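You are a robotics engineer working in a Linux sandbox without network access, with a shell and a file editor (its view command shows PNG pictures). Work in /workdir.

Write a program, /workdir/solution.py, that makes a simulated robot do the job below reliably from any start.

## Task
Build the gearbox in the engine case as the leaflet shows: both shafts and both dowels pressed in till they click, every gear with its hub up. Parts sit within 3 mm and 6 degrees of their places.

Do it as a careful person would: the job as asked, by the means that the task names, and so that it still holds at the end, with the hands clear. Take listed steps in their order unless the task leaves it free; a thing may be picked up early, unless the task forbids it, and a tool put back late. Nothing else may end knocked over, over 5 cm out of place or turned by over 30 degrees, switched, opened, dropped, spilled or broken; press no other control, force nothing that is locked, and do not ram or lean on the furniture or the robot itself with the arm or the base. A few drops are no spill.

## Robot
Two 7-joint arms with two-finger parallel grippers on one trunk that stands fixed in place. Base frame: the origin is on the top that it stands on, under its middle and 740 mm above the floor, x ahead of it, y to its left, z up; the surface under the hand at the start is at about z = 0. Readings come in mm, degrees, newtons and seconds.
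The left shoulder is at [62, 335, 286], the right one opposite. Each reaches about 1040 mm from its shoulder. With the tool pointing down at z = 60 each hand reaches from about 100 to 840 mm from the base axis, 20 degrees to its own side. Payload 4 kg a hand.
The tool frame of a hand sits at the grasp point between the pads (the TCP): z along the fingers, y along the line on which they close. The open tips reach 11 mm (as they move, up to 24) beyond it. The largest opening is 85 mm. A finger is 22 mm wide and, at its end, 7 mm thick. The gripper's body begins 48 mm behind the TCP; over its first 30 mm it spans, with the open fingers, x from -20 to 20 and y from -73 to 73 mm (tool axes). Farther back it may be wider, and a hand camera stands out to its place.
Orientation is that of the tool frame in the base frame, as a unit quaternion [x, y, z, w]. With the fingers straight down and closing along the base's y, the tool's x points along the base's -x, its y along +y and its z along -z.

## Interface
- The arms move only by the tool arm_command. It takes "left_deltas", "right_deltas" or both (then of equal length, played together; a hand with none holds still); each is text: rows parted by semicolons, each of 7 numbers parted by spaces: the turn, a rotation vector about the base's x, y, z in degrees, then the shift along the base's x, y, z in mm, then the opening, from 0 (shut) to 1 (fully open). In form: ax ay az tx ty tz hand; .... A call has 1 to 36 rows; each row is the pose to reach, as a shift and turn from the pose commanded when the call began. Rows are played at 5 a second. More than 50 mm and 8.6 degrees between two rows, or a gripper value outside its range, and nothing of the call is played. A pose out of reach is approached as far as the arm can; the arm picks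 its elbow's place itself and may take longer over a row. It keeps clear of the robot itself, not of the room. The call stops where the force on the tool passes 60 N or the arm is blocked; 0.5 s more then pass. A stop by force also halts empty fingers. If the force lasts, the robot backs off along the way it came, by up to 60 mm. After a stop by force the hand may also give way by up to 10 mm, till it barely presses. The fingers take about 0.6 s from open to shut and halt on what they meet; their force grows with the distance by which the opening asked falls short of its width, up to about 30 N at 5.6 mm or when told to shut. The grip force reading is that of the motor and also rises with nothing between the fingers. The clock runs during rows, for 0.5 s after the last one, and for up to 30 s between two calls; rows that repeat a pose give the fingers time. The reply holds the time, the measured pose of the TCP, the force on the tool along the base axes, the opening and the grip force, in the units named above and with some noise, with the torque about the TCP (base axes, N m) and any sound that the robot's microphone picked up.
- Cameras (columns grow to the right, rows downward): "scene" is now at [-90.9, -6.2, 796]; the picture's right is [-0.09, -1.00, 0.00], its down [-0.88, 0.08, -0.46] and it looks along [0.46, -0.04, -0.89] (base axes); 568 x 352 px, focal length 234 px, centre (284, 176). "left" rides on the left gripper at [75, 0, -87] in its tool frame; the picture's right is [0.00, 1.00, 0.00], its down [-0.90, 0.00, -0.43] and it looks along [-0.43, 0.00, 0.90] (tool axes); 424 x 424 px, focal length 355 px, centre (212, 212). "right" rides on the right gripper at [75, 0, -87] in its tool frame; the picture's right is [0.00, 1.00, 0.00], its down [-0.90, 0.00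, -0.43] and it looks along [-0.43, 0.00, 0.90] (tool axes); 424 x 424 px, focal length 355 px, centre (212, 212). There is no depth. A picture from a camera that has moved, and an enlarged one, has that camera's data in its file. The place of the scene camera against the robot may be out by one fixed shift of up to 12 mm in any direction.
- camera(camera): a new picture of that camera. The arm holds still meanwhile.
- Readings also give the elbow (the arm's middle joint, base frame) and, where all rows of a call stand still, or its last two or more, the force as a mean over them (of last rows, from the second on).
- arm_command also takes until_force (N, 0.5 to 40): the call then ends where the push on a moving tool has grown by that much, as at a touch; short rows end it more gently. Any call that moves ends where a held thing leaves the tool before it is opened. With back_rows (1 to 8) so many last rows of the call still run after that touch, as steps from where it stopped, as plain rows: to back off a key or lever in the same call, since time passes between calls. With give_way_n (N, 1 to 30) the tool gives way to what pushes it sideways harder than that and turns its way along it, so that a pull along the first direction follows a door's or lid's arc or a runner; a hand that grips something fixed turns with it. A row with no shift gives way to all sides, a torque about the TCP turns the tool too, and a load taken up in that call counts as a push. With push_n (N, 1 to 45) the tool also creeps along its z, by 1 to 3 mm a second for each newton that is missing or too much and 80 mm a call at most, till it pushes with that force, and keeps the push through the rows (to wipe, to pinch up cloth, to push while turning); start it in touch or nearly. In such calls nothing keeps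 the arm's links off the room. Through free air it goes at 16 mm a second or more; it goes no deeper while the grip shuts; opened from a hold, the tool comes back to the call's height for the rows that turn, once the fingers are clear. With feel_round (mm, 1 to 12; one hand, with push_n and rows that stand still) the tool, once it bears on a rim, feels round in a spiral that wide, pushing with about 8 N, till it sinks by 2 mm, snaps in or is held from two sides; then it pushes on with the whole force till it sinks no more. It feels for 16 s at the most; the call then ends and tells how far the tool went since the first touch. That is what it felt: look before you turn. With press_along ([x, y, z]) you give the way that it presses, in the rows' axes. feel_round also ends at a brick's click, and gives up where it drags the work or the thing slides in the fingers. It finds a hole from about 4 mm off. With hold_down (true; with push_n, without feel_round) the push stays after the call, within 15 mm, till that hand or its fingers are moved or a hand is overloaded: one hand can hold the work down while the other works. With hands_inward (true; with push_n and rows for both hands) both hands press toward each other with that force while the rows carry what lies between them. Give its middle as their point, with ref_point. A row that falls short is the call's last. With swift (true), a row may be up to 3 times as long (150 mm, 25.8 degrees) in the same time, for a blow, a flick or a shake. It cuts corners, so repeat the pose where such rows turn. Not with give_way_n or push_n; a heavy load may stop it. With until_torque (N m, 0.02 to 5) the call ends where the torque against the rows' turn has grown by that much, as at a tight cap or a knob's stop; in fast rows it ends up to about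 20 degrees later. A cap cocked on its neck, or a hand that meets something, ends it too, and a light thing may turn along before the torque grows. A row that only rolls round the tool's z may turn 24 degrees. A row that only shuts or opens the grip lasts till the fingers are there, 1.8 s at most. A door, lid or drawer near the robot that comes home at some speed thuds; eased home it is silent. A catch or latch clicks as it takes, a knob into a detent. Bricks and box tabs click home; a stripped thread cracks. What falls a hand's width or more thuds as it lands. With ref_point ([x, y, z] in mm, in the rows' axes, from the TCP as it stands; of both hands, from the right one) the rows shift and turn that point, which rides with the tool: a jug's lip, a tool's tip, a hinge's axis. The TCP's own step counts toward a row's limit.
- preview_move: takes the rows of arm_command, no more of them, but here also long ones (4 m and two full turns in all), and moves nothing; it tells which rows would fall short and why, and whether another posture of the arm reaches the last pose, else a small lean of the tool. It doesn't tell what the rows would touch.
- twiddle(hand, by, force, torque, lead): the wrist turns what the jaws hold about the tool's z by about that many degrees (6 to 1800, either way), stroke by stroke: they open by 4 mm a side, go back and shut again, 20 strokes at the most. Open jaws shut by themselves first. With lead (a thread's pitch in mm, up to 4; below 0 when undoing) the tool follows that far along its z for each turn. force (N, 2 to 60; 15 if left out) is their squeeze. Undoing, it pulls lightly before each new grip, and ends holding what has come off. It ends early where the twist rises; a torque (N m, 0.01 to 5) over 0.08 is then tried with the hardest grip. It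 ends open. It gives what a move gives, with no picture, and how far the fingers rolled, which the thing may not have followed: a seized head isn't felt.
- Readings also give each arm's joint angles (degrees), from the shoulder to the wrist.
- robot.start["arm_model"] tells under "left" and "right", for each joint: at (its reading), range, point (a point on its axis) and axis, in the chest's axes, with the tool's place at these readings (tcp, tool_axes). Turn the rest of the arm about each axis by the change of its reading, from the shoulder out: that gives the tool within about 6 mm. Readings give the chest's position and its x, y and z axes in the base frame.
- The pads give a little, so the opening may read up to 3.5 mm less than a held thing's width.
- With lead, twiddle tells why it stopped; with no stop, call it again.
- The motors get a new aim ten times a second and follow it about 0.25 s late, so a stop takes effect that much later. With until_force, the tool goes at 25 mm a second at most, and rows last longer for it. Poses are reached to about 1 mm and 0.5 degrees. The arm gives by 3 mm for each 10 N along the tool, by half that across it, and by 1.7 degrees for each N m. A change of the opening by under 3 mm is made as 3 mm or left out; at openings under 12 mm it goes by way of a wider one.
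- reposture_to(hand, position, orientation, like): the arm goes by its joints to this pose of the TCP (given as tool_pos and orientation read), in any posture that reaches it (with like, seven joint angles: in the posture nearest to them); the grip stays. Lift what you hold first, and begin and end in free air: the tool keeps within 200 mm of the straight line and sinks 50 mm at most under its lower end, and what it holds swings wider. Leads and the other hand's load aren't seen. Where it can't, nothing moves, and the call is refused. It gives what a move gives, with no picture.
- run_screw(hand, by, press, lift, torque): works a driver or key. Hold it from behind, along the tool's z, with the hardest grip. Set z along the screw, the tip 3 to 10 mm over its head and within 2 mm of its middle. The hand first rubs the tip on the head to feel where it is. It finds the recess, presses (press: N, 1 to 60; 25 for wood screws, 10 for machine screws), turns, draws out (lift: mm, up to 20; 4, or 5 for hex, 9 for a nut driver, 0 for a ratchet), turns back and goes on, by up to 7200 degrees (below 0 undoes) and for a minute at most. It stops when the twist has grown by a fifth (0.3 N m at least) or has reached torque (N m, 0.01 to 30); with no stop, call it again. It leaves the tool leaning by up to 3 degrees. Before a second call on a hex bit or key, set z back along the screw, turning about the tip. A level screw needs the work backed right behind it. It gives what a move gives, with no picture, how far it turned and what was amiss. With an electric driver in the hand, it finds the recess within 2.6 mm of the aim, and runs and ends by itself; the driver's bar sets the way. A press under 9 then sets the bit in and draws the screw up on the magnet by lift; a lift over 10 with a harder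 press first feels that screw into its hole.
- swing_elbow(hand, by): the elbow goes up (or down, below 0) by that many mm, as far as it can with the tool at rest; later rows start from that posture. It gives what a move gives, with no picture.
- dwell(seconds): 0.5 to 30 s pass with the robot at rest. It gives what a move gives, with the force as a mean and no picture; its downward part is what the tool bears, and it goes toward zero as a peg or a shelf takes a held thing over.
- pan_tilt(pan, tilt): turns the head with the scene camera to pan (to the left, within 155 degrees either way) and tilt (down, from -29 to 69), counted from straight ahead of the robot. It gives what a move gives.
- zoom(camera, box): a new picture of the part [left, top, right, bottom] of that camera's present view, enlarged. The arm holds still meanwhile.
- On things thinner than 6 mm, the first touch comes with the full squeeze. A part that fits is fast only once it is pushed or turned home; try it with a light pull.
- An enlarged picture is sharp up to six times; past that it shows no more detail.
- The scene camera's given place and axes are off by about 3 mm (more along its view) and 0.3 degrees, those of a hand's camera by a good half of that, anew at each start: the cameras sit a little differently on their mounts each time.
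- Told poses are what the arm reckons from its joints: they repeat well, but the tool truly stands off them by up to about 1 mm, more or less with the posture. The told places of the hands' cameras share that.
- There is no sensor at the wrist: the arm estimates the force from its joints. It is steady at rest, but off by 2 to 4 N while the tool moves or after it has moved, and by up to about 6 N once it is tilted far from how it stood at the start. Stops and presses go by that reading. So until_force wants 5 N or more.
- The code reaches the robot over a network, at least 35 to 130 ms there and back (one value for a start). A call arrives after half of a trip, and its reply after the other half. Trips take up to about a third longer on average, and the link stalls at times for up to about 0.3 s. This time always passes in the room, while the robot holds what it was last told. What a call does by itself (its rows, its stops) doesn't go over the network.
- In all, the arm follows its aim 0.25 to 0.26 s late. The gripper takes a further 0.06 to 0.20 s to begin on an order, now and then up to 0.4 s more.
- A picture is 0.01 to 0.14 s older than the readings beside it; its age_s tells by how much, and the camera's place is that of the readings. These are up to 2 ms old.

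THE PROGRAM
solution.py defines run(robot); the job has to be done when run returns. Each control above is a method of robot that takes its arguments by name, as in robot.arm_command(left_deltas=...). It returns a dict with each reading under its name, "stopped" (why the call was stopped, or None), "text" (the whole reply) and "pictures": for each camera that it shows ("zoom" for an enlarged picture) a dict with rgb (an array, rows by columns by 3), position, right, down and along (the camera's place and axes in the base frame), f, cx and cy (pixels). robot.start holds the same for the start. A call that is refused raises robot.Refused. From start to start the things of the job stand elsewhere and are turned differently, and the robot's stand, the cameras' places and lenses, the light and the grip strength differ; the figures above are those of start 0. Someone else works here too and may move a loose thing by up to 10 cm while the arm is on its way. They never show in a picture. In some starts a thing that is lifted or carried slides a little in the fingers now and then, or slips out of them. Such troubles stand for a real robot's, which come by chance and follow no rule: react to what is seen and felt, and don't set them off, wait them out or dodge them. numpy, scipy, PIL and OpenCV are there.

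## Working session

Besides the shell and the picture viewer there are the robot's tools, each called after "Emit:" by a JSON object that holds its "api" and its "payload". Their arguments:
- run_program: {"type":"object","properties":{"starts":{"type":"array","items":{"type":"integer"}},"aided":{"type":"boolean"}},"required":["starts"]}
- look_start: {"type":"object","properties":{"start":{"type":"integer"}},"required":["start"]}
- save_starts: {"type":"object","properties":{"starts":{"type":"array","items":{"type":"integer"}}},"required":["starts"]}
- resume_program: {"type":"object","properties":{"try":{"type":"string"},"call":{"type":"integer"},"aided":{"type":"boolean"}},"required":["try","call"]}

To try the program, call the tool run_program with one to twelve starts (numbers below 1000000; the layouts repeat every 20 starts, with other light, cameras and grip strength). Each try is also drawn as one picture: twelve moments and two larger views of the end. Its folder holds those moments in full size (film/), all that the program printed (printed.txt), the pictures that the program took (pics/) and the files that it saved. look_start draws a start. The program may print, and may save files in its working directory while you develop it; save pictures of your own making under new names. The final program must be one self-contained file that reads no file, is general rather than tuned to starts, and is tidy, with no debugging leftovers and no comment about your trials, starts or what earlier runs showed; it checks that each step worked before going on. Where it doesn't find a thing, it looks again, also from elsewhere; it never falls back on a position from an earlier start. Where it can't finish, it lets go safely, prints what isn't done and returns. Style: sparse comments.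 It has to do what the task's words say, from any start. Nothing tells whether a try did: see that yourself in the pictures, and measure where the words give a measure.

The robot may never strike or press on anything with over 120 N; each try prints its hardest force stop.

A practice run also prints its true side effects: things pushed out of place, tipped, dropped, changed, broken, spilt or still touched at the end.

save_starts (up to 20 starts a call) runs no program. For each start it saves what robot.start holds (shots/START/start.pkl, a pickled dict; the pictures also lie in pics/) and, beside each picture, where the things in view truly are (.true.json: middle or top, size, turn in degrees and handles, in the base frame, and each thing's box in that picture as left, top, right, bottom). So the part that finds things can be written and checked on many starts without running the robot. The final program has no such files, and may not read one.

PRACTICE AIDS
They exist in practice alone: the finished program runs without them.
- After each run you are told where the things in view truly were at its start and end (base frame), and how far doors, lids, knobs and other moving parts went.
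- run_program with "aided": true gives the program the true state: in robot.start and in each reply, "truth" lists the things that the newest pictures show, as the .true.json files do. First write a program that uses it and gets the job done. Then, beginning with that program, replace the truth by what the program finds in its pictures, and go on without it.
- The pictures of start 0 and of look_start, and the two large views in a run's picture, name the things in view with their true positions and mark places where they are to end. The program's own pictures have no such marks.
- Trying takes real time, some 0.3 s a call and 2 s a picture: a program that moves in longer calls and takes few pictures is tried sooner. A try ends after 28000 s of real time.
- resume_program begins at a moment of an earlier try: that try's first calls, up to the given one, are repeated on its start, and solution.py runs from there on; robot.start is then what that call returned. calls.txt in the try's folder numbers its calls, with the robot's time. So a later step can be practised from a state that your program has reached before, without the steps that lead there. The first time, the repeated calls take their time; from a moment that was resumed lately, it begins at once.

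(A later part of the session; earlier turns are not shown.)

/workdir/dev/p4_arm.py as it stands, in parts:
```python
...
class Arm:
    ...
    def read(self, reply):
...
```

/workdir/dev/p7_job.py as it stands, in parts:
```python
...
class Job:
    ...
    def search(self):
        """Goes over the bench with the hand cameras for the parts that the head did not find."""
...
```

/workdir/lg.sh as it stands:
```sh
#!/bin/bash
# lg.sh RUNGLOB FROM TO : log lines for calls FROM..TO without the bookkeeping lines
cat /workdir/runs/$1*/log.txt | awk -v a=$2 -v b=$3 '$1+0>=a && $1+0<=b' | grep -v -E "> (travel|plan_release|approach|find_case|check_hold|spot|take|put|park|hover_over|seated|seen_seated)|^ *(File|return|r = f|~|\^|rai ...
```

Emit:
{"api": "run_program", "payload": {"starts": [11,13,15,17,19,40,41,42,44,45], "aided": true}}

```text
start 11: the program ran to its end; ended at 699 s after 415 calls; force stops 0; side effects: none; picture: runs/023_start11/film.png
truly, at the start (base frame, mm): largest silver gear middle [153.0, 183.0, 16.0], turned -11.0 degrees; small black gear middle [429.0, -122.0, 20.0], turned 14.0 degrees; large silver gear middle [418.0, 202.0, 20.0], turned -14.0 degrees; middle black gear middle [153.0, -327.0, 14.0], turned -57.0 degrees; small silver gear middle [295.0, 157.0, 20.0], turned -172.0 degrees; large black gear middle [148.0, 12.0, 14.0], turned -152.0 degrees; smallest silver gear middle [192.0, 294.0, 20.0], turned -18.0 degrees; bronze bush middle [439.0, -320.0, 12.0], turned -21.0 degrees; black main shaft middle [390.0, -230.0, 71.0], turned -90.0 degrees; silver countershaft middle [390.0, -290.0, 71.0], turned -90.0 degrees; hollow dowel middle [382.0, -190.0, 17.0], turned -30.0 degrees; gearbox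 leaflet middle [575.0, -40.0, 133.0], turned -90.0 degrees; left engine case middle [271.0, -40.0, 27.0], turned -90.0 degrees; gearbox parts board middle [300.0, -40.0, 15.0], turned -90.0 degrees; orange shop t-shirt middle [357.0, 533.0, 44.0], its own corners (two of the hem, then the upper outer ends) [[349.0, 627.0, 3.0], [376.0, 523.0, 2.0], [229.0, 614.0, 12.0], [417.0, 602.0, 1.0]], the middle of its top edge [326.0, 423.0, 5.0], 12% lying open
truly, at the end (base frame, mm): largest silver gear middle [275.0, -103.0, 44.0], turned -103.0 degrees; large silver gear middle [275.0, -103.0, 60.0], turned -1.0 degrees; small silver gear middle [275.0, -103.0, 76.0], turned -157.0 degrees; large black gear middle [275.0, -62.0, 92.0], turned -64.0 degrees; smallest silver gear middle [275.0, -103.0, 92.0], turned 12.0 degrees; bronze bush middle [275.0, -103.0, 105.0], turned -16.0 degrees; black main shaft middle [275.0, -62.0, 75.0], turned -90.0 degrees; silver countershaft middle [275.0, -103.0, 75.0], turned -15.0 degrees; hollow dowel middle [318.0, -136.0, 41.0], turned -165.0 degrees; orange shop t-shirt middle [357.0, 533.0, 44.0], its own corners (two of the hem, then the upper outer ends) [[349.0, 627.0, 3.0], [376.0, 523.0, 2.0], [229.0, 614.0, 12.0], [417.0, 602.0, 1.0]], the middle of its top edge [326.0, 423.0, 5.0], 12% lying open
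fitted 12, 415 calls, sim 699 s, real 569 s ['341:second dowel cannot be found']

start 13: the program ran to its end; ended at 570 s after 342 calls; force stops 0; side effects: none; picture: runs/023_start13/film.png
truly, at the start (base frame, mm): largest silver gear middle [230.0, 222.0, 20.0], turned 82.0 degrees; small black gear middle [473.0, -137.0, 20.0], turned -142.0 degrees; large silver gear middle [432.0, 219.0, 20.0], turned 101.0 degrees; middle black gear middle [211.0, -322.0, 16.0], turned -54.0 degrees; small silver gear middle [434.0, 62.0, 21.0], turned 167.0 degrees; large black gear middle [174.0, -119.0, 8.0], turned 80.0 degrees; smallest silver gear middle [237.0, 294.0, 20.0], turned 159.0 degrees; bronze bush middle [297.0, -424.0, 6.0], turned 25.0 degrees; black main shaft middle [440.0, -230.0, 71.0], turned -90.0 degrees; silver countershaft middle [440.0, -290.0, 71.0], turned -90.0 degrees; hollow dowel middle [404.0, 117.0, 17.0], turned 135.0 degrees; hollow dowel middle [468.0, 119.0, 17.0], turned 177.0 degrees; left engine case middle [321.0, -40.0, 27.0], turned -90.0 degrees; gearbox parts board middle [350.0, -40.0, 15.0], turned -90.0 degrees; gearbox leaflet middle [628.0, -20.0, 133.0], turned -89.0 degrees
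truly, at the end (base frame, mm): largest silver gear middle [325.0, -103.0, 44.0], turned 84.0 degrees; small black gear middle [325.0, -62.0, 60.0], turned -95.0 degrees; large silver gear middle [325.0, -103.0, 60.0], turned 98.0 degrees; small silver gear middle [325.0, -103.0, 76.0], turned 137.0 degrees; large black gear middle [326.0, -62.0, 92.0], turned 125.0 degrees; smallest silver gear middle [325.0, -103.0, 92.0], turned -171.0 degrees; bronze bush middle [325.0, -103.0, 105.0], turned 26.0 degrees; black main shaft middle [325.0, -62.0, 75.0], turned -45.0 degrees; silver countershaft middle [325.0, -103.0, 75.0], turned -59.0 degrees; hollow dowel middle [368.0, -136.0, 41.0], turned -14.0 degrees; hollow dowel middle [291.0, 47.0, 41.0], turned -35.0 degrees; orange shop t-shirt middle [407.0, 533.0, 44.0], its own corners (two of the hem, then the upper outer ends) [[399.0, 627.0, 3.0], [426.0, 523.0, 2.0], [279.0, 614.0, 12.0], [467.0, 602.0, 1.0]], the middle of its top edge [376.0, 423.0, 5.0], 12% lying open
fitted 12, 342 calls, sim 570 s, real 516 s ['194:large black gear is not where it was']

start 15: the program ran to its end; ended at 553 s after 315 calls; force stops 0; side effects: gb dowel is still touched; picture: runs/023_start15/film.png
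truly, at the start (base frame, mm): largest silver gear middle [246.0, 279.0, 20.0], turned -178.0 degrees; small black gear middle [472.0, -74.0, 20.0], turned -35.0 degrees; large silver gear middle [371.0, 417.0, 18.0], turned 98.0 degrees; middle black gear middle [256.0, -263.0, 20.0], turned -176.0 degrees; small silver gear middle [487.0, 148.0, 17.0], turned 16.0 degrees; large black gear middle [205.0, -13.0, 15.0], turned 164.0 degrees; smallest silver gear middle [204.0, 186.0, 14.0], turned 57.0 degrees; bronze bush middle [394.0, -201.0, 18.0], turned -164.0 degrees; black main shaft middle [440.0, -130.0, 71.0], turned -90.0 degrees; silver countershaft middle [440.0, -190.0, 71.0], turned -90.0 degrees; hollow dowel middle [489.0, 16.0, 5.0], turned -162.0 degrees; hollow dowel middle [341.0, 201.0, 18.0], turned -1.0 degrees; gearbox leaflet middle [625.0, 60.0, 133.0], turned -90.0 degrees; left engine case middle [321.0, 60.0, 27.0], turned -90.0 degrees; gearbox parts board middle [350.0, 60.0, 15.0], turned -90.0 degrees
truly, at the end (base frame, mm): largest silver gear middle [325.0, -3.0, 44.0], turned -167.0 degrees; small black gear middle [325.0, 38.0, 60.0], turned -8.0 degrees; large silver gear middle [325.0, -3.0, 60.0], turned 65.0 degrees; small silver gear middle [325.0, -3.0, 76.0], turned -46.0 degrees; large black gear middle [325.0, 38.0, 92.0], turned 60.0 degrees; smallest silver gear middle [325.0, -3.0, 92.0], turned -36.0 degrees; black main shaft middle [325.0, 38.0, 75.0], turned -74.0 degrees; hollow dowel middle [159.0, 479.0, 260.0], turned 35.0 degrees; hollow dowel middle [291.0, 146.0, 41.0], turned 106.0 degrees; orange shop t-shirt middle [408.0, 633.0, 44.0], its own corners (two of the hem, then the upper outer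 ends) [[400.0, 727.0, 3.0], [426.0, 623.0, 2.0], [279.0, 714.0, 12.0], [467.0, 702.0, 1.0]], the middle of its top edge [376.0, 523.0, 5.0], 12% lying open
SystemError: too many troubles
fitted 11, 315 calls, sim 552 s, real 484 s ['298:no way to set second dowel down', '308:no way to set second dowel down', '315:no way to set second dowel down']

start 17: the program ran to its end; ended at 639 s after 376 calls; force stops 0; side effects: none; picture: runs/023_start17/film.png
truly, at the start (base frame, mm): largest silver gear middle [196.0, 332.0, 15.0], turned -67.0 degrees; small black gear middle [387.0, -125.0, 20.0], turned -11.0 degrees; large silver gear middle [449.0, 409.0, 20.0], turned 75.0 degrees; middle black gear middle [245.0, -266.0, 20.0], turned -80.0 degrees; small silver gear middle [447.0, 172.0, 20.0], turned -84.0 degrees; large black gear middle [202.0, -105.0, 14.0], turned 71.0 degrees; smallest silver gear middle [242.0, 217.0, 20.0], turned 98.0 degrees; bronze bush middle [360.0, -254.0, 18.0], turned 88.0 degrees; black main shaft middle [440.0, -130.0, 71.0], turned -90.0 degrees; silver countershaft middle [440.0, -190.0, 71.0], turned -90.0 degrees; hollow dowel middle [392.0, -166.0, 17.0], turned -10.0 degrees; hollow dowel middle [468.0, -52.0, 17.0], turned 104.0 degrees; gearbox leaflet middle [609.0, 140.0, 133.0], turned -92.0 degrees; left engine case middle [321.0, 60.0, 27.0], turned -90.0 degrees; gearbox parts board middle [350.0, 60.0, 15.0], turned -90.0 degrees
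truly, at the end (base frame, mm): largest silver gear middle [325.0, -3.0, 44.0], turned -82.0 degrees; large silver gear middle [325.0, -3.0, 60.0], turned -42.0 degrees; small silver gear middle [325.0, -3.0, 76.0], turned -129.0 degrees; large black gear middle [325.0, 38.0, 92.0], turned -22.0 degrees; smallest silver gear middle [325.0, -3.0, 92.0], turned 80.0 degrees; black main shaft middle [325.0, 38.0, 75.0], turned -58.0 degrees; silver countershaft middle [325.0, -3.0, 75.0], turned -77.0 degrees; hollow dowel middle [368.0, -36.0, 41.0], turned -89.0 degrees; orange shop t-shirt middle [408.0, 633.0, 44.0], its own corners (two of the hem, then the upper outer ends) [[400.0, 727.0, 3.0], [426.0, 623.0, 2.0], [279.0, 714.0, 12.0], [467.0, 702.0, 1.0]], the middle of its top edge [376.0, 523.0, 5.0], 12% lying open
fitted 12, 376 calls, sim 639 s, real 540 s ['173:smallest silver gear slipped out', '306:second dowel slipped out']

start 19: the program ran to its end; ended at 621 s after 352 calls; force stops 0; side effects: none; picture: runs/023_start19/film.png
truly, at the start (base frame, mm): largest silver gear middle [208.0, 175.0, 20.0], turned -15.0 degrees; small black gear middle [446.0, -137.0, 8.0], turned 51.0 degrees; large silver gear middle [253.0, 274.0, 20.0], turned 116.0 degrees; middle black gear middle [191.0, -313.0, 20.0], turned -18.0 degrees; small silver gear middle [354.0, 164.0, 20.0], turned 73.0 degrees; large black gear middle [134.0, -133.0, 8.0], turned 170.0 degrees; smallest silver gear middle [142.0, 252.0, 8.0], turned 105.0 degrees; bronze bush middle [418.0, -365.0, 18.0], turned 115.0 degrees; black main shaft middle [390.0, -230.0, 71.0], turned -90.0 degrees; silver countershaft middle [390.0, -290.0, 71.0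], turned -90.0 degrees; hollow dowel middle [407.0, -164.0, 17.0], turned 49.0 degrees; hollow dowel middle [444.0, 122.0, 5.0], turned -107.0 degrees; gearbox leaflet middle [575.0, -40.0, 133.0], turned -90.0 degrees; gearbox parts board middle [300.0, -40.0, 15.0], turned -90.0 degrees; left engine case middle [271.0, -40.0, 27.0], turned -90.0 degrees
truly, at the end (base frame, mm): largest silver gear middle [275.0, -103.0, 44.0], turned -56.0 degrees; large silver gear middle [275.0, -103.0, 60.0], turned 124.0 degrees; small silver gear middle [276.0, -103.0, 76.0], turned 103.0 degrees; large black gear middle [276.0, -62.0, 92.0], turned -115.0 degrees; smallest silver gear middle [275.0, -103.0, 92.0], turned 30.0 degrees; black main shaft middle [275.0, -62.0, 75.0], turned -62.0 degrees; hollow dowel middle [318.0, -136.0, 41.0], turned -120.0 degrees; orange shop t-shirt middle [357.0, 533.0, 44.0], its own corners (two of the hem, then the upper outer ends) [[349.0, 627.0, 3.0], [376.0, 523.0, 2.0], [229.0, 614.0, 12.0], [417.0, 602.0, 1.0]], the middle of its top edge [326.0, 423.0, 5.0], 12% lying open
fitted 12, 352 calls, sim 621 s, real 536 s []

start 40: the program ran to its end; ended at 666 s after 416 calls; force stops 0; side effects: none; picture: runs/023_start40/film.png
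truly, at the start (base frame, mm): largest silver gear middle [201.0, 300.0, 15.0], turned 144.0 degrees; small black gear middle [457.0, -138.0, 20.0], turned -168.0 degrees; large silver gear middle [341.0, 234.0, 20.0], turned -17.0 degrees; middle black gear middle [275.0, -330.0, 20.0], turned -90.0 degrees; small silver gear middle [441.0, 57.0, 20.0], turned 95.0 degrees; large black gear middle [200.0, -289.0, 14.0], turned -86.0 degrees; smallest silver gear middle [233.0, 156.0, 20.0], turned 115.0 degrees; black main shaft middle [440.0, -230.0, 71.0], turned -90.0 degrees; silver countershaft middle [440.0, -290.0, 71.0], turned -90.0 degrees; hollow dowel middle [499.0, 59.0, 5.0], turned 135.0 degrees; hollow dowel middle [420.0, -115.0, 17.0], turned -4.0 degrees; gearbox leaflet middle [625.0, -40.0, 133.0], turned -90.0 degrees; left engine case middle [321.0, -40.0, 27.0], turned -90.0 degrees; gearbox parts board middle [350.0, -40.0, 15.0], turned -90.0 degrees
truly, at the end (base frame, mm): largest silver gear middle [325.0, -103.0, 44.0], turned 111.0 degrees; small black gear middle [325.0, -62.0, 60.0], turned 179.0 degrees; large silver gear middle [325.0, -103.0, 60.0], turned -95.0 degrees; small silver gear middle [325.0, -103.0, 76.0], turned 51.0 degrees; large black gear middle [325.0, -62.0, 92.0], turned -38.0 degrees; smallest silver gear middle [326.0, -103.0, 92.0], turned 85.0 degrees; black main shaft middle [325.0, -62.0, 75.0], turned -30.0 degrees; hollow dowel middle [368.0, -136.0, 41.0], turned -73.0 degrees; hollow dowel middle [291.0, 47.0, 41.0], turned 19.0 degrees; orange shop t-shirt middle [407.0, 533.0, 44.0], its own corners (two of the hem, then the upper outer ends) [[399.0, 627.0, 3.0], [426.0, 523.0, 2.0],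 [279.0, 614.0, 12.0], [467.0, 602.0, 1.0]], the middle of its top edge [376.0, 423.0, 5.0], 12% lying open
fitted 12, 414 calls, sim 666 s, real 572 s ['189:large black gear slipped out', '276:first dowel slipped out', '299:first dowel slipped out']

start 41: the program ran to its end; ended at 601 s after 353 calls; force stops 0; side effects: none; picture: runs/023_start41/film.png
truly, at the start (base frame, mm): largest silver gear middle [223.0, 175.0, 20.0], turned -73.0 degrees; small black gear middle [384.0, -223.0, 20.0], turned -66.0 degrees; large silver gear middle [427.0, 305.0, 20.0], turned 36.0 degrees; middle black gear middle [185.0, -326.0, 8.0], turned -21.0 degrees; small silver gear middle [475.0, 84.0, 20.0], turned -78.0 degrees; large black gear middle [180.0, -84.0, 8.0], turned 13.0 degrees; smallest silver gear middle [269.0, 288.0, 20.0], turned -101.0 degrees; bronze bush middle [245.0, -422.0, 6.0], turned -161.0 degrees; black main shaft middle [440.0, -230.0, 71.0], turned -90.0 degrees; silver countershaft middle [440.0, -290.0, 71.0], turned -90.0 degrees; hollow dowel middle [461.0, -137.0, 17.0], turned 101.0 degrees; hollow dowel middle [424.0, -31.0, 18.0], turned -73.0 degrees; left engine case middle [321.0, -40.0, 27.0], turned -90.0 degrees; gearbox parts board middle [350.0, -40.0, 15.0], turned -90.0 degrees; gearbox leaflet middle [618.0, -31.0, 133.0], turned -90.0 degrees
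truly, at the end (base frame, mm): largest silver gear middle [325.0, -103.0, 44.0], turned -107.0 degrees; large silver gear middle [325.0, -103.0, 60.0], turned -70.0 degrees; small silver gear middle [326.0, -103.0, 76.0], turned -124.0 degrees; large black gear middle [325.0, -62.0, 92.0], turned -62.0 degrees; smallest silver gear middle [326.0, -103.0, 92.0], turned -71.0 degrees; black main shaft middle [325.0, -62.0, 75.0], turned -60.0 degrees; silver countershaft middle [325.0, -103.0, 75.0], turned -45.0 degrees; hollow dowel middle [368.0, -136.0, 41.0], turned 130.0 degrees; hollow dowel middle [291.0, 47.0, 41.0], turned 141.0 degrees; orange shop t-shirt middle [407.0, 533.0, 44.0], its own corners (two of the hem, then the upper outer ends) [[399.0, 627.0, 3.0], [426.0, 523.0, 2.0], [279.0, 614.0, 12.0], [467.0, 602.0, 1.0]], the middle of its top edge [376.0, 423.0, 5.0], 12% lying open
fitted 12, 352 calls, sim 601 s, real 522 s ['148:middle black gear slipped out']

start 42: the program ran to its end; ended at 689 s after 418 calls; force stops 0; side effects: none; picture: runs/023_start42/film.png
truly, at the start (base frame, mm): largest silver gear middle [237.0, 308.0, 20.0], turned 127.0 degrees; small black gear middle [475.0, 150.0, 20.0], turned 147.0 degrees; large silver gear middle [296.0, 426.0, 15.0], turned -55.0 degrees; middle black gear middle [196.0, -278.0, 8.0], turned -45.0 degrees; small silver gear middle [457.0, 35.0, 20.0], turned 3.0 degrees; large black gear middle [180.0, -62.0, 8.0], turned -147.0 degrees; smallest silver gear middle [197.0, 181.0, 8.0], turned 133.0 degrees; bronze bush middle [476.0, -248.0, 18.0], turned -88.0 degrees; black main shaft middle [440.0, -130.0, 71.0], turned -90.0 degrees; silver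 countershaft middle [440.0, -190.0, 71.0], turned -90.0 degrees; hollow dowel middle [290.0, 199.0, 17.0], turned 53.0 degrees; hollow dowel middle [411.0, 203.0, 17.0], turned 169.0 degrees; left engine case middle [321.0, 60.0, 27.0], turned -90.0 degrees; gearbox parts board middle [350.0, 60.0, 15.0], turned -90.0 degrees; gearbox leaflet middle [616.0, 7.0, 133.0], turned -91.0 degrees
truly, at the end (base frame, mm): largest silver gear middle [325.0, -3.0, 44.0], turned 100.0 degrees; small black gear middle [325.0, 38.0, 60.0], turned 117.0 degrees; large silver gear middle [325.0, -3.0, 60.0], turned -147.0 degrees; small silver gear middle [325.0, -3.0, 76.0], turned -27.0 degrees; large black gear middle [325.0, 38.0, 92.0], turned 138.0 degrees; smallest silver gear middle [325.0, -3.0, 92.0], turned 54.0 degrees; bronze bush middle [325.0, -3.0, 105.0], turned -74.0 degrees; black main shaft middle [325.0, 38.0, 75.0], turned -74.0 degrees; silver countershaft middle [325.0, -3.0, 75.0], turned -60.0 degrees; hollow dowel middle [368.0, -36.0, 41.0], turned 31.0 degrees; hollow dowel middle [291.0, 147.0, 41.0], turned -78.0 degrees; orange shop t-shirt middle [408.0, 633.0, 44.0], its own corners (two of the hem, then the upper outer ends) [[400.0, 727.0, 3.0], [426.0, 623.0, 2.0], [279.0, 714.0, 12.0], [467.0, 702.0, 1.0]], the middle of its top edge [376.0, 523.0, 5.0], 12% lying open
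fitted 12, 418 calls, sim 689 s, real 594 s ['69:largest silver gear slipped out', '118:large silver gear slipped out', '139:large silver gear slipped out', '159:large silver gear slipped out']

start 44: the program ran to its end; ended at 623 s after 376 calls; force stops 0; side effects: none; picture: runs/023_start44/film.png
truly, at the start (base frame, mm): largest silver gear middle [235.0, 286.0, 20.0], turned -122.0 degrees; small black gear middle [449.0, 34.0, 20.0], turned 32.0 degrees; large silver gear middle [430.0, 296.0, 20.0], turned -16.0 degrees; middle black gear middle [183.0, -326.0, 8.0], turned 73.0 degrees; small silver gear middle [469.0, 101.0, 20.0], turned 113.0 degrees; large black gear middle [199.0, -107.0, 14.0], turned -139.0 degrees; smallest silver gear middle [191.0, 185.0, 8.0], turned -30.0 degrees; bronze bush middle [203.0, -418.0, 6.0], turned 160.0 degrees; black main shaft middle [440.0, -230.0, 71.0], turned -90.0 degrees; silver countershaft middle [440.0, -290.0, 71.0], turned -90.0 degrees; hollow dowel middle [310.0, 118.0, 17.0], turned 146.0 degrees; hollow dowel middle [501.0, 177.0, 5.0], turned 177.0 degrees; left engine case middle [321.0, -40.0, 27.0], turned -90.0 degrees; gearbox parts board middle [350.0, -40.0, 15.0], turned -90.0 degrees; gearbox leaflet middle [621.0, 4.0, 133.0], turned -87.0 degrees
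truly, at the end (base frame, mm): largest silver gear middle [325.0, -103.0, 44.0], turned -89.0 degrees; small black gear middle [325.0, -62.0, 60.0], turned 14.0 degrees; large silver gear middle [325.0, -103.0, 60.0], turned -122.0 degrees; small silver gear middle [325.0, -103.0, 76.0], turned 52.0 degrees; large black gear middle [325.0, -62.0, 92.0], turned -51.0 degrees; smallest silver gear middle [325.0, -103.0, 92.0], turned -105.0 degrees; black main shaft middle [325.0, -62.0, 75.0], turned -76.0 degrees; hollow dowel middle [291.0, 47.0, 41.0], turned -15.0 degrees; hollow dowel middle [367.0, -136.0, 41.0], turned -103.0 degrees; orange shop t-shirt middle [408.0, 533.0, 44.0], its own corners (two of the hem, then the upper outer ends) [[400.0, 627.0, 3.0], [426.0, 523.0, 2.0], [279.0, 614.0, 12.0], [467.0, 602.0, 1.0]], the middle of its top edge [376.0, 423.0, 5.0], 12% lying open
fitted 12, 376 calls, sim 623 s, real 529 s ['254:first dowel slipped out']

start 45: the program ran to its end; ended at 662 s after 399 calls; force stops 0; side effects: none; picture: runs/023_start45/film.png
truly, at the start (base frame, mm): largest silver gear middle [144.0, 133.0, 14.0], turned -160.0 degrees; small black gear middle [306.0, -141.0, 20.0], turned -180.0 degrees; large silver gear middle [394.0, 325.0, 20.0], turned 13.0 degrees; middle black gear middle [162.0, -321.0, 16.0], turned 68.0 degrees; small silver gear middle [390.0, -100.0, 20.0], turned -51.0 degrees; large black gear middle [150.0, -91.0, 14.0], turned 67.0 degrees; smallest silver gear middle [159.0, 214.0, 15.0], turned 48.0 degrees; bronze bush middle [243.0, -380.0, 6.0], turned -27.0 degrees; black main shaft middle [390.0, -180.0, 71.0], turned -90.0 degrees; silver countershaft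 middle [390.0, -240.0, 71.0], turned -90.0 degrees; hollow dowel middle [373.0, 134.0, 18.0], turned 75.0 degrees; gearbox leaflet middle [558.0, 21.0, 133.0], turned -94.0 degrees; gearbox parts board middle [300.0, 10.0, 15.0], turned -90.0 degrees; left engine case middle [271.0, 10.0, 27.0], turned -90.0 degrees
truly, at the end (base frame, mm): largest silver gear middle [275.0, -53.0, 44.0], turned 125.0 degrees; large silver gear middle [275.0, -53.0, 60.0], turned -44.0 degrees; small silver gear middle [275.0, -53.0, 76.0], turned -51.0 degrees; large black gear middle [275.0, -12.0, 92.0], turned -37.0 degrees; smallest silver gear middle [275.0, -53.0, 92.0], turned 17.0 degrees; bronze bush middle [275.0, -53.0, 105.0], turned -39.0 degrees; black main shaft middle [275.0, -12.0, 75.0], turned -60.0 degrees; silver countershaft middle [275.0, -53.0, 75.0], turned -45.0 degrees; hollow dowel middle [318.0, -86.0, 41.0], turned -68.0 degrees; orange shop t-shirt middle [357.0, 583.0, 44.0], its own corners (two of the hem, then the upper outer ends) [[349.0, 677.0, 3.0], [376.0, 573.0, 2.0], [229.0, 664.0, 12.0], [417.0, 652.0, 1.0]], the middle of its top edge [326.0, 473.0, 5.0], 12% lying open
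fitted 12, 399 calls, sim 662 s, real 571 s ['93:large silver gear slipped out', '200:smallest silver gear slipped out', '223:smallest silver gear slipped out']
```

```bash
cd /workdir; ./lg.sh 023_start15 286 300 170; echo; ./lg.sh 023_start11 296 372 150 | grep -v "\. rep"
```

```text
286 519.4 . arm l [291.3 146.5 129.6] az195 t0.1 F [ 0.5 -0.6 -1.9] w 56.0 
287 522.3 . rep l [498.7 13.3 119.9] az174 t0.3 F [-0.4 -0.3 -0.2] w 56.0 
288 523.5 . arm l [498. 12.9 70.9] az174 t0.3 F [-1.3 -0.9 0.1] w 56.0 
289 523.5 ~ find 0.71 [488.8 15.6 5.4] moved [-0.4 1.5 -1.2] tilt 91.1
289 523.5 ~ refine 0.70 [488.9 15.6 5. ] moved [-0. 0. 0.] tilt 90.0
289 523.5 = True TRUE [489.0, 16.0, 5.0] t90 err [-0.1 -0.4 0. ]
290 527.3 . arm l [498.4 16. 67.6] az182 t0.3 F [ 0.7 -0.4 0.5] w 38.0 
290 527.3 = grasp 16.3 left [497.9 15.9 25.1] w 24 open 38
291 528.6 . arm l [497.6 15.9 44.8] az182 t0.3 F [-0.3 0.2 -0.3] w 38.0 
292 528.6 ~ polish 0.69 [489. 15.7 5. ] moved [0.1 0.1 0. ] tilt 90.0
293 530.4 . arm l {'uf': 8} [498.2 15.8 25.1] az182 t0.3 F [ 0.2 -0.5 -0.1] w 38.0 
294 531.8 . arm l [498.1 15.8 25. ] az182 t0.3 F [ 0.1 -0.4 -0.2] w 23.2 
295 533.7 . arm l [498.1 16. 65.2] az182 t0.2 F [-1.6 -1. -1.9] w 23.2 
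295 533.7 = lay 1.5 [396.1 285.8 37. ] open 35
296 537.1 . rep l [395.9 286.3 72.1] az225 t0.0 F [-1. -1. -0.6] w 23.2 
297 538.1 . arm l [396.4 285.9 72.1] az225 t0.0 F [-0.6 -1.1 -0.5] w 23.2 
298 538.1 ~ polish 0.69 [11.7 -0.4 15.5] moved [ 2.7 -0.4 -4.5] tilt 90.0
298 538.1 = None TRUE [390.0, 279.0, 53.0] t90 err [-1.6 -1.6 3.6]
298 538.1 TROUBLE no way to set the second dowel down
298 538.1 > recover second dowel
298 538.1 > survey 
299 542.3 . rep l [309.6 446.2 193.5] az-57 t0.8 F [ 0.6 0.1 -1.1] w 23.2 
300 545.5 . rep l [150.5 475.5 279.6] az20 t0.3 F [-1.1 -0.7 -2. ] w 23.2 

297 491.0 . arm r [ 150.1 -474.7 279.9] az-20 t0.1 F [ 0.9 -0.9 -0.9] w 36.0 
300 500.6 . arm l [265.4 89.6 227.6] az45 t0.1 F [ 1.7 -0.3 2.1] w 37.2 
301 500.6 ~ find 0.81 [276.7 103.1 18.1] moved [0.5 2.7 0.4] tilt 91.5
301 500.6 ~ refine 0.83 [276.6 103. 17. ] moved [0. 0. 0.] tilt 90.0
301 500.6 = True TRUE [277.0, 102.0, 17.0] t90 err [-0.4 1. 0. ]
304 508.3 . arm l [296.3 125. 81.4] az47 t45.1 F [0.1 2. 3.3] w 24.0 
304 508.3 = grasp 13.7 left [287.2 114.6 38.1] w 10 open 24
305 509.6 . arm l [296.7 124.9 52.4] az47 t45.1 F [-0.3 2.6 3.1] w 24.0 
306 509.6 ~ polish 0.90 [277.5 103.1 17. ] moved [0.9 0.1 0. ] tilt 90.0
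307 511.5 . arm l {'uf': 8} [287.9 114.8 38.6] az47 t45.1 F [1.5 3.2 2.4] w 24.0 
308 512.9 . arm l [287.7 114.7 38.5] az47 t45.1 F [1.4 3.2 2.5] w 10.0 
309 514.7 . arm l [287.8 115.1 77.8] az47 t45.1 F [-0.6 2.4 2.2] w 10.0 
309 514.7 = stand 2.5 [ 247.9 -242.6 38.4] open 22
310 516.9 . arm l [288.3 115.2 169.7] az47 t45.1 F [-1.3 3.3 2.1] w 10.0 
314 528.9 . arm l [ 247.5 -242.5 73.5] az-60 t44.8 F [1.6 1.4 2.3] w 10.0 
315 528.9 ~ polish 0.99 [ 4.3 -0. 25.1] moved [ 0. -0. -1.] tilt 135.1
315 528.9 = None TRUE [258.0, -261.0, 57.0] t180 err [-0.1 0.5 1.7]
315 528.9 = stand 2.5 [ 248.2 -243.2 37.8] open 22
316 530.6 . arm l [ 248. -243.6 45.5] az-60 t44.8 F [1.1 2.6 4.9] w 10.0 
317 532.2 . arm l {'uf': 6} [ 248.5 -243.9 39.5] az-60 t45.1 F [-0.2 1.9 7.5] w 10.0 
318 533.4 . arm l [ 248.1 -243.3 37.8] az-60 t45.1 F [0.9 1.7 3.5] w 21.6 
319 534.5 . arm l [ 248.4 -242.8 73.1] az-60 t45.1 F [0.3 2.1 3.4] w 21.6 
319 534.5 > advance first dowel
320 536.0 . arm l [ 247.5 -242.7 110.2] az-60 t45.1 F [-0.1 2.1 3.8] w 43.6 
323 545.3 . arm l [ 258.8 -261.5 95.1] az0 t0.2 F [1.4 0. 0.9] w 43.6 
324 545.3 ~ find 0.95 [ 260.1 -262.2 24.2] moved [ 1.2 -0.2 -0.6] tilt 0.3
324 545.3 ~ refine 0.94 [ 259.6 -262.2 23. ] moved [ 0. -0. 0.] tilt 0.0
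324 545.3 = True TRUE [259.0, -263.0, 23.0] t180 err [0.6 0.8 0. ]
325 547.4 . arm l [ 259.6 -262.5 93.4] az0 t0.2 F [ 1.3 -0.2 0.9] w 23.6 
325 547.4 = grasp 3.5 left [ 259.6 -262.2 50.6] w 10 open 24
326 548.5 . arm l [ 259.5 -262.1 70.2] az0 t0.2 F [ 1.2 -0.4 1.2] w 23.6 
327 548.5 ~ polish 0.92 [ 259.4 -262.4 23. ] moved [-0.1 -0.2 0. ] tilt 0.0
328 550.3 . arm l {'uf': 8} [ 259.9 -262.5 50.3] az0 t0.2 F [ 0.6 -0.3 2.6] w 23.6 
329 551.7 . arm l [ 259.9 -262.5 50.2] az0 t0.2 F [ 0.6 -0.3 2.7] w 9.6 
330 553.4 . arm l [ 259.6 -262.7 90.4] az0 t0.2 F [ 0.9 -0.5 0. ] w 9.6 
330 553.4 = fit 0.0 [240.8 48. 69.2] open 22
331 555.0 . arm l [ 259.4 -262.2 180.3] az0 t0.2 F [ 0.8 -0.8 -0.1] w 9.6 
333 560.0 . arm l [240.1 48. 112.5] az75 t0.4 F [1.2 1.2 1.7] w 9.6 
334 560.0 ~ refine 0.85 [274.6 -61.2 27.3] moved [-0.6 -0.7 -0.8] tilt 0.1
335 560.0 ~ polish 0.74 [-0.6 -0. 27.6] moved [-0. -0. 0.4] tilt 179.8
335 560.0 = None TRUE [240.0, 48.0, 85.0] t180 err [ 0. -0.4 -0.1]
335 560.0 = fit 0.0 [240.5 47.4 68.8] open 22
335 560.0 > press_in first dowel
336 561.8 . arm l [240.1 47.5 81.2] az75 t0.3 F [0.7 0.8 1.3] w 9.6 
337 564.4 . arm l {'uf': 8} [240.3 47.4 69. ] az75 t0.4 F [0.6 0.9 7. ] w 9.6 
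338 566.4 . arm l {'uf': 30} [240.5 47. 66. ] az75 t0.2 F [-1.8 3.6 24.6] w 9.6 ['heard: snap']
339 567.1 . arm l [240.5 47. 66. ] az75 t0.1 F [ 0.2 -2.6 1.6] w 9.6 
340 568.3 . arm l [240.5 48. 65.9] az75 t0.1 F [-0.2 0.3 2.1] w 21.6 
341 569.8 . arm l [240.2 47. 123.7] az75 t0.2 F [-0.2 0.1 -0.1] w 21.6 
341 569.8 > press_home first dowel
341 569.8 > advance second dowel
341 569.8 TROUBLE the second dowel cannot be found
341 569.8 > recover second dowel
342 571.0 . arm l [240.1 48. 123.8] az75 t0.2 F [-0.4 -0.5 -0.2] w 31.6 
342 571.0 > survey 
346 582.9 . arm l [150.5 475.1 279.6] az20 t0.3 F [ 1.5 -2.5 0.1] w 31.6 
353 584.0 > search 
353 584.0 second dowel (array([ 381.1, -191.7, 17.2]), 89)
353 584.0 case [274.7 -62.8 14. ] scene [ -2.8 -2.3 -11.3] lens [array([ 72.8, -0.3, -83.2]), array([ 75. , 3.3, -86.3])]
353 584.0 > advance second dowel
356 598.1 . arm l [ 387.8 -178.5 81.3] az242 t0.1 F [ 0.2 -1. 0.3] w 43.6 
357 598.1 ~ find 0.79 [ 382.1 -189.7 15.8] moved [ 0.9 2. -1.4] tilt 88.3
357 598.1 ~ refine 0.77 [ 381.8 -190.1 17. ] moved [-0. -0. -0.] tilt 90.0
357 598.1 = True TRUE [382.0, -190.0, 17.0] t90 err [-0.2 -0.1 -0. ]
358 602.1 . arm l [ 388. -179.4 81.3] az241 t0.3 F [ 0.4 -1.8 0.6] w 23.6 
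358 602.1 = grasp 14.1 left [ 387.8 -179.7 37.5] w 10 open 24
359 603.3 . arm l [ 387.7 -179.4 57.7] az241 t0.3 F [ 0.5 -0.9 2.2] w 23.6 
360 603.3 ~ polish 0.66 [ 382.1 -189.9 17. ] moved [ 0.3 0.3 -0. ] tilt 90.0
361 605.2 . arm l {'uf': 8} [ 388. -179.4 37.5] az241 t0.1 F [ 0. -0.3 -0.7] w 23.6 
362 606.6 . arm l [ 387.9 -179.6 37.6] az241 t0.1 F [ 0.1 -0.3 -0.8] w 10.0 
363 608.4 . arm l [ 388.1 -179.8 77.5] az241 t0.1 F [ 1.2 -1.2 0.1] w 10.0 
363 608.4 = lay 1.5 [350.3 184.6 37.6] open 22
365 614.0 . arm l [350.1 184.6 72.6] az210 t0.3 F [ 2.6 -1.9 1.1] w 10.0 
366 614.0 ~ polish 0.85 [11.8 -0. 20.8] moved [-0. -0. 0.2] tilt 89.9
366 614.0 = None TRUE [340.0, 179.0, 52.0] t90 err [-0.1 -0.3 -0.2]
366 614.0 = lay 1.5 [350.3 184.6 37.8] open 22
367 616.2 . arm l [350.3 184.8 46. ] az210 t0.2 F [2.2 1.1 0.3] w 10.0 
368 618.1 . arm l {'uf': 6} [350.6 184.2 37.7] az210 t0.2 F [1.1 0.5 1. ] w 10.0 ['row 5 : FORCE']
369 619.5 . arm l [350.6 184.2 37.6] az210 t0.2 F [1.1 0.6 1. ] w 21.6 
370 620.7 . arm l [350.1 184.7 73.1] az210 t0.2 F [1.9 0. 0.1] w 21.6 
370 620.7 > advance second dowel
```

```bash
cd /workdir; grep -n -E "> search|dowel \(|dowel None|> install|> advance (black main|first)" runs/023_start11/log.txt | cut -c1-120| head -20; for s in 13 15 17 19 40 41 42 44 45; do echo -n "$s: "; awk '/> advance black main/{print $1; exit}' runs/023_start$s/log.txt; done;  ./lg.sh 023_start13 190 206 150
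```

```text
23: 24  44.8   > search 
119: 83 139.7      first dowel (array([276.2, 100.5,  17.7]), 94)
120: 83 139.7      second dowel None
122: 83 139.7  > advance black main shaft
563:293 481.6  > advance first dowel
609:319 534.5  > advance first dowel
663:353 584.0    > search 
664:353 584.0       second dowel (array([ 381.1, -191.7,   17.2]), 89)
13: 24
15: 25
17: 25
19: 24
40: 24
41: 23
42: 25
44: 24
45: 24
190 320.6 . rep l [382.8 279.6 245.3] az-65 t0.4 F [ 0.2 1.9 -0.1] w 47.7 
191 324.3 . rep l [ 175.1 -120.8 139.8] az210 t0.3 F [1.2 0.7 0.1] w 47.7 
192 325.7 . arm l [ 175.5 -120.6 70.7] az210 t0.3 F [-0.5 -0.2 -0.7] w 77.5 
193 325.7 ~ find 0.10 [ 192.8 -120.7 15.4] moved [17.2 -0.3 7.2] tilt 147.4
194 325.7 ~ find 0.28 [214.3 -99.7 17. ] moved [-3.6 -0.9 1. ] tilt 23.5
194 325.7 ~ find 0.37 [ 202.1 -127.8 18.9] moved [-2.7 0.3 2.9] tilt 38.0
194 325.7 ~ find 0.30 [211.4 -68.6 21. ] moved [-6.5 2.6 5. ] tilt 32.3
194 325.7 ~ find 0.19 [145.8 -63.1 12.7] moved [ 3.3 1.9 -3.3] tilt 35.4
194 325.7 ~ find 0.31 [ 213.6 -145.8 18.2] moved [-4.3 -2.3 2.2] tilt 21.9
194 325.7 ~ find 0.23 [169.3 -73.8 11.9] moved [ 0.6 -1.8 -4.1] tilt 37.2
194 325.7 ~ find 0.21 [169.4 -72.8 10.7] moved [12.3 -7.7 -5.3] tilt 36.3
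194 325.7 ~ find 0.20 [149.1 -44.7 -3.5] moved [ -0.3 -13.5 -19.5] tilt 149.1
194 325.7 ~ find 0.37 [200. -65.7 22. ] moved [ 9. -8.4 6. ] tilt 40.2
194 325.7 ~ find 0.35 [213. -99.9 3.8] moved [-11. -8.7 -12.2] tilt 30.3
194 325.7 ~ find 0.24 [ 193.5 -179.9 22.9] moved [24.1 -5.6 6.9] tilt 44.0
194 325.7 ~ find 0.16 [ 227.8 -190.4 0.3] moved [-18.6 -3. -15.7] tilt 18.8
194 325.7 ~ find 0.34 [192.4 -95.5 32.3] moved [19.1 0.3 16.3] tilt 41.6
194 325.7 ~ find 0.05 [ 136.1 -190.4 14.2] moved [ 2. 7. -1.8] tilt 46.5
194 325.7 TROUBLE the large black gear is not where it was
194 325.7 > recover large black gear
195 333.7 . arm l [ 175.4 -120.6 70.6] az210 t0.2 F [-0.2 -0.1 -0.7] w 85.1 
195 333.7 > survey 
196 334.9 . arm l [ 175.2 -120. 129.8] az210 t0.2 F [ 0.2 -0.6 -2.1] w 85.1 
197 338.7 . rep l [383.7 279.5 240.6] az-65 t0.5 F [-0.4 0.1 -1. ] w 85.1 
198 342.2 . rep l [149.8 475.3 279.7] az20 t0.3 F [ 1.5 0. -0.4] w 85.1 
199 343.2 . arm l [150.1 475.3 279.7] az20 t0.3 F [ 1.5 0. -0.7] w 85.1 
206 344.2 > search 
206 344.2 large black gear (array([171.1, -43.2, 8.2]), 1)
206 344.2 bronze bush (array([ 299.6, -424.7, 6. ]), 2)
206 344.2 first dowel (array([470.1, 118.9, 17.7]), 94)
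206 344.2 second dowel (array([404.2, 116.4, 17.4]), 92)
206 344.2 case [327. -62.3 14. ] scene [ 5.6 -5.3 -8.3] lens [array([ 75.2, 1.5, -88.4]), array([ 74.9, -0.2, -85.9])]
206 344.2 > advance large black gear
```

```bash
cd /workdir; cat > slips.sh <<'E'
#!/bin/bash
# slips.sh RUNGLOB : where parts slipped and landed
python3 - "$1" <<'P'
import glob,re,sys
for f in sorted(glob.glob('/workdir/runs/%s*/log.txt'%sys.argv[1])):
    L=open(f).read().split('\n')
    for i,l in enumerate(L):
        m=re.search(r'TROUBLE the (.*) slipped',l)
        if not m: continue
        prev=[x for x in L[:i] if ' . ' in x and ' F [' in x]
        g=lambda x: re.sub(r'\s+',' ',re.search(r'\. (\w+ \w).*?(\[.*?\] az\S+ t\S+)',x).expand(r'\1 \2'))
        land=next((re.sub(r'\s+',' ',x.split(m[1])[1]) for x in L[i+1:] if re.match(r'\s*\d+\s+\S+\s+'+m[1]+r' (\(|None)',x)),'')
        true=next((re.search(r'TRUE (.*?) err',x)[1] for x in L[i+1:] if 'TRUE' in x),'')
        print(f.split('/')[-2],l.split()[0],m[1],'|',g(prev[-1]),'thud' in prev[-1],'|',land.replace('array',''),true)
P
E
chmod +x slips.sh; ./slips.sh 02
```

```text
020_start4 175 smallest silver gear | rep r [209. 170. 161.4] az174 t0.3 True |  (([190.3, 170.8, 8. ]), 0) [192.0, 172.0, 8.0] t0
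020_start4 223 large black gear | arm l [ 194.7 -107.4 68.7] az181 t16.9 False |  (([ 198.6, -106.6, 13.4]), 15) [199.0, -105.0, 14.0] t17
020_start8 129 small silver gear | arm l [355.8 264.6 75. ] az-45 t0.1 False |  (([353.6, 264.8, 20.2]), 0) [355.0, 265.0, 20.0] t0
020_start8 151 small silver gear | arm l [354.6 265.1 170.8] az0 t0.3 False |  (([351.6, 259.6, 20.1]), 0) [353.0, 260.0, 20.0] t0
020_start8 173 small silver gear | arm l [353. 259.7 164.4] az0 t0.5 False |  (([350.9, 259.5, 20.1]), 0) [352.0, 260.0, 20.0] t0
021_start7 268 first dowel | arm r [340.7 148.5 90.8] az30 t0.2 False |  (([341.7, 146.1, 23.2]), 3) [341.0, 149.0, 23.0] t0
021_start7 318 second dowel | rep l [381.1 108.4 61.7] az38 t28.6 False |  (([370.2, 105.5, 17.4]), 92) [370.0, 109.0, 17.0] t90
022_start14 126 small silver gear | arm r [456.1 117.9 74.5] az60 t0.1 False |  (([457.3, 116.8, 20.3]), 1) [456.0, 118.0, 20.0] t0
022_start14 337 first dowel | rep r [329.7 98.3 106.9] az-64 t0.3 False |  (([339. , 110.8, 23.2]), 2) [338.0, 112.0, 23.0] t180
022_start18 94 large silver gear | rep r [305.7 -28.2 167.2] az78 t0.4 True |  (([318.6, -16. , 31. ]), 11) [312.0, -16.0, 45.0] t8
023_start17 173 smallest silver gear | arm r [241.9 217.5 76.1] az90 t0.1 False |  (([238.8, 215.8, 20.3]), 1) [239.0, 216.0, 20.0] t0
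023_start17 306 second dowel | rep r [361.4 234. 154.5] az49 t43.2 True |  (([376.7, 240.6, 17.1]), 89) [377.0, 241.0, 17.0] t90
023_start40 189 large black gear | rep l [ 287.8 -168. 169.9] az62 t16.5 True |  (([ 287.1, -182.1, 21.3]), 3) [287.0, -181.0, 21.0] t4
023_start40 276 first dowel | rep r [379.9 166.4 94.2] az33 t0.1 False |  (([374. , 161.6, 17.2]), 91) [375.0, 163.0, 17.0] t90
023_start40 299 first dowel | arm r [376.6 113.6 64.6] az-12 t25.2 False |  (([374.1, 129.6, 17.1]), 90) [375.0, 131.0, 17.0] t90
023_start41 148 middle black gear | arm l [ 186.6 -325.2 129.5] az15 t10.0 False |  (([ 185.7, -326.9, 8.2]), 1) [186.0, -327.0, 8.0] t0
023_start42 69 largest silver gear | arm r [236.5 307.4 72.3] az60 t0.0 False |  (([234.7, 307.6, 20.2]), 0) [237.0, 309.0, 20.0] t0
023_start42 118 large silver gear | rep l [323.4 402.3 169.3] az98 t15.5 True |  (([309.1, 399.4, 20.2]), 0) [312.0, 401.0, 20.0] t0
023_start42 139 large silver gear | arm l [312.9 400.1 146. ] az-30 t10.1 False |  (([308.6, 398.2, 20.1]), 0) [311.0, 399.0, 20.0] t0
023_start42 159 large silver gear | arm l [312.6 399.3 146.9] az0 t9.8 False |  (([309.6, 398.1, 20.2]), 0) [312.0, 399.0, 20.0] t0
023_start44 254 first dowel | rep l [317.8 138.4 141.2] az51 t40.0 True |  (([297.2, 112.4, 17.7]), 94) [297.0, 113.0, 17.0] t90
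023_start45 93 large silver gear | rep l [333.8 11.2 171.4] az-85 t0.1 True |  (([350.1, 17.8, 39.6]), 52) [350.0, 20.0, 39.0] t51
023_start45 200 smallest silver gear | arm r [152.8 213.7 71.5] az-13 t16.0 False |  (([159.4, 213.4, 15.6]), 26) [159.0, 214.0, 15.0] t26
023_start45 223 smallest silver gear | arm r [153.7 214.5 150.5] az180 t5.0 False |  (([159.2, 212.4, 15.7]), 26) [159.0, 212.0, 16.0] t27
```

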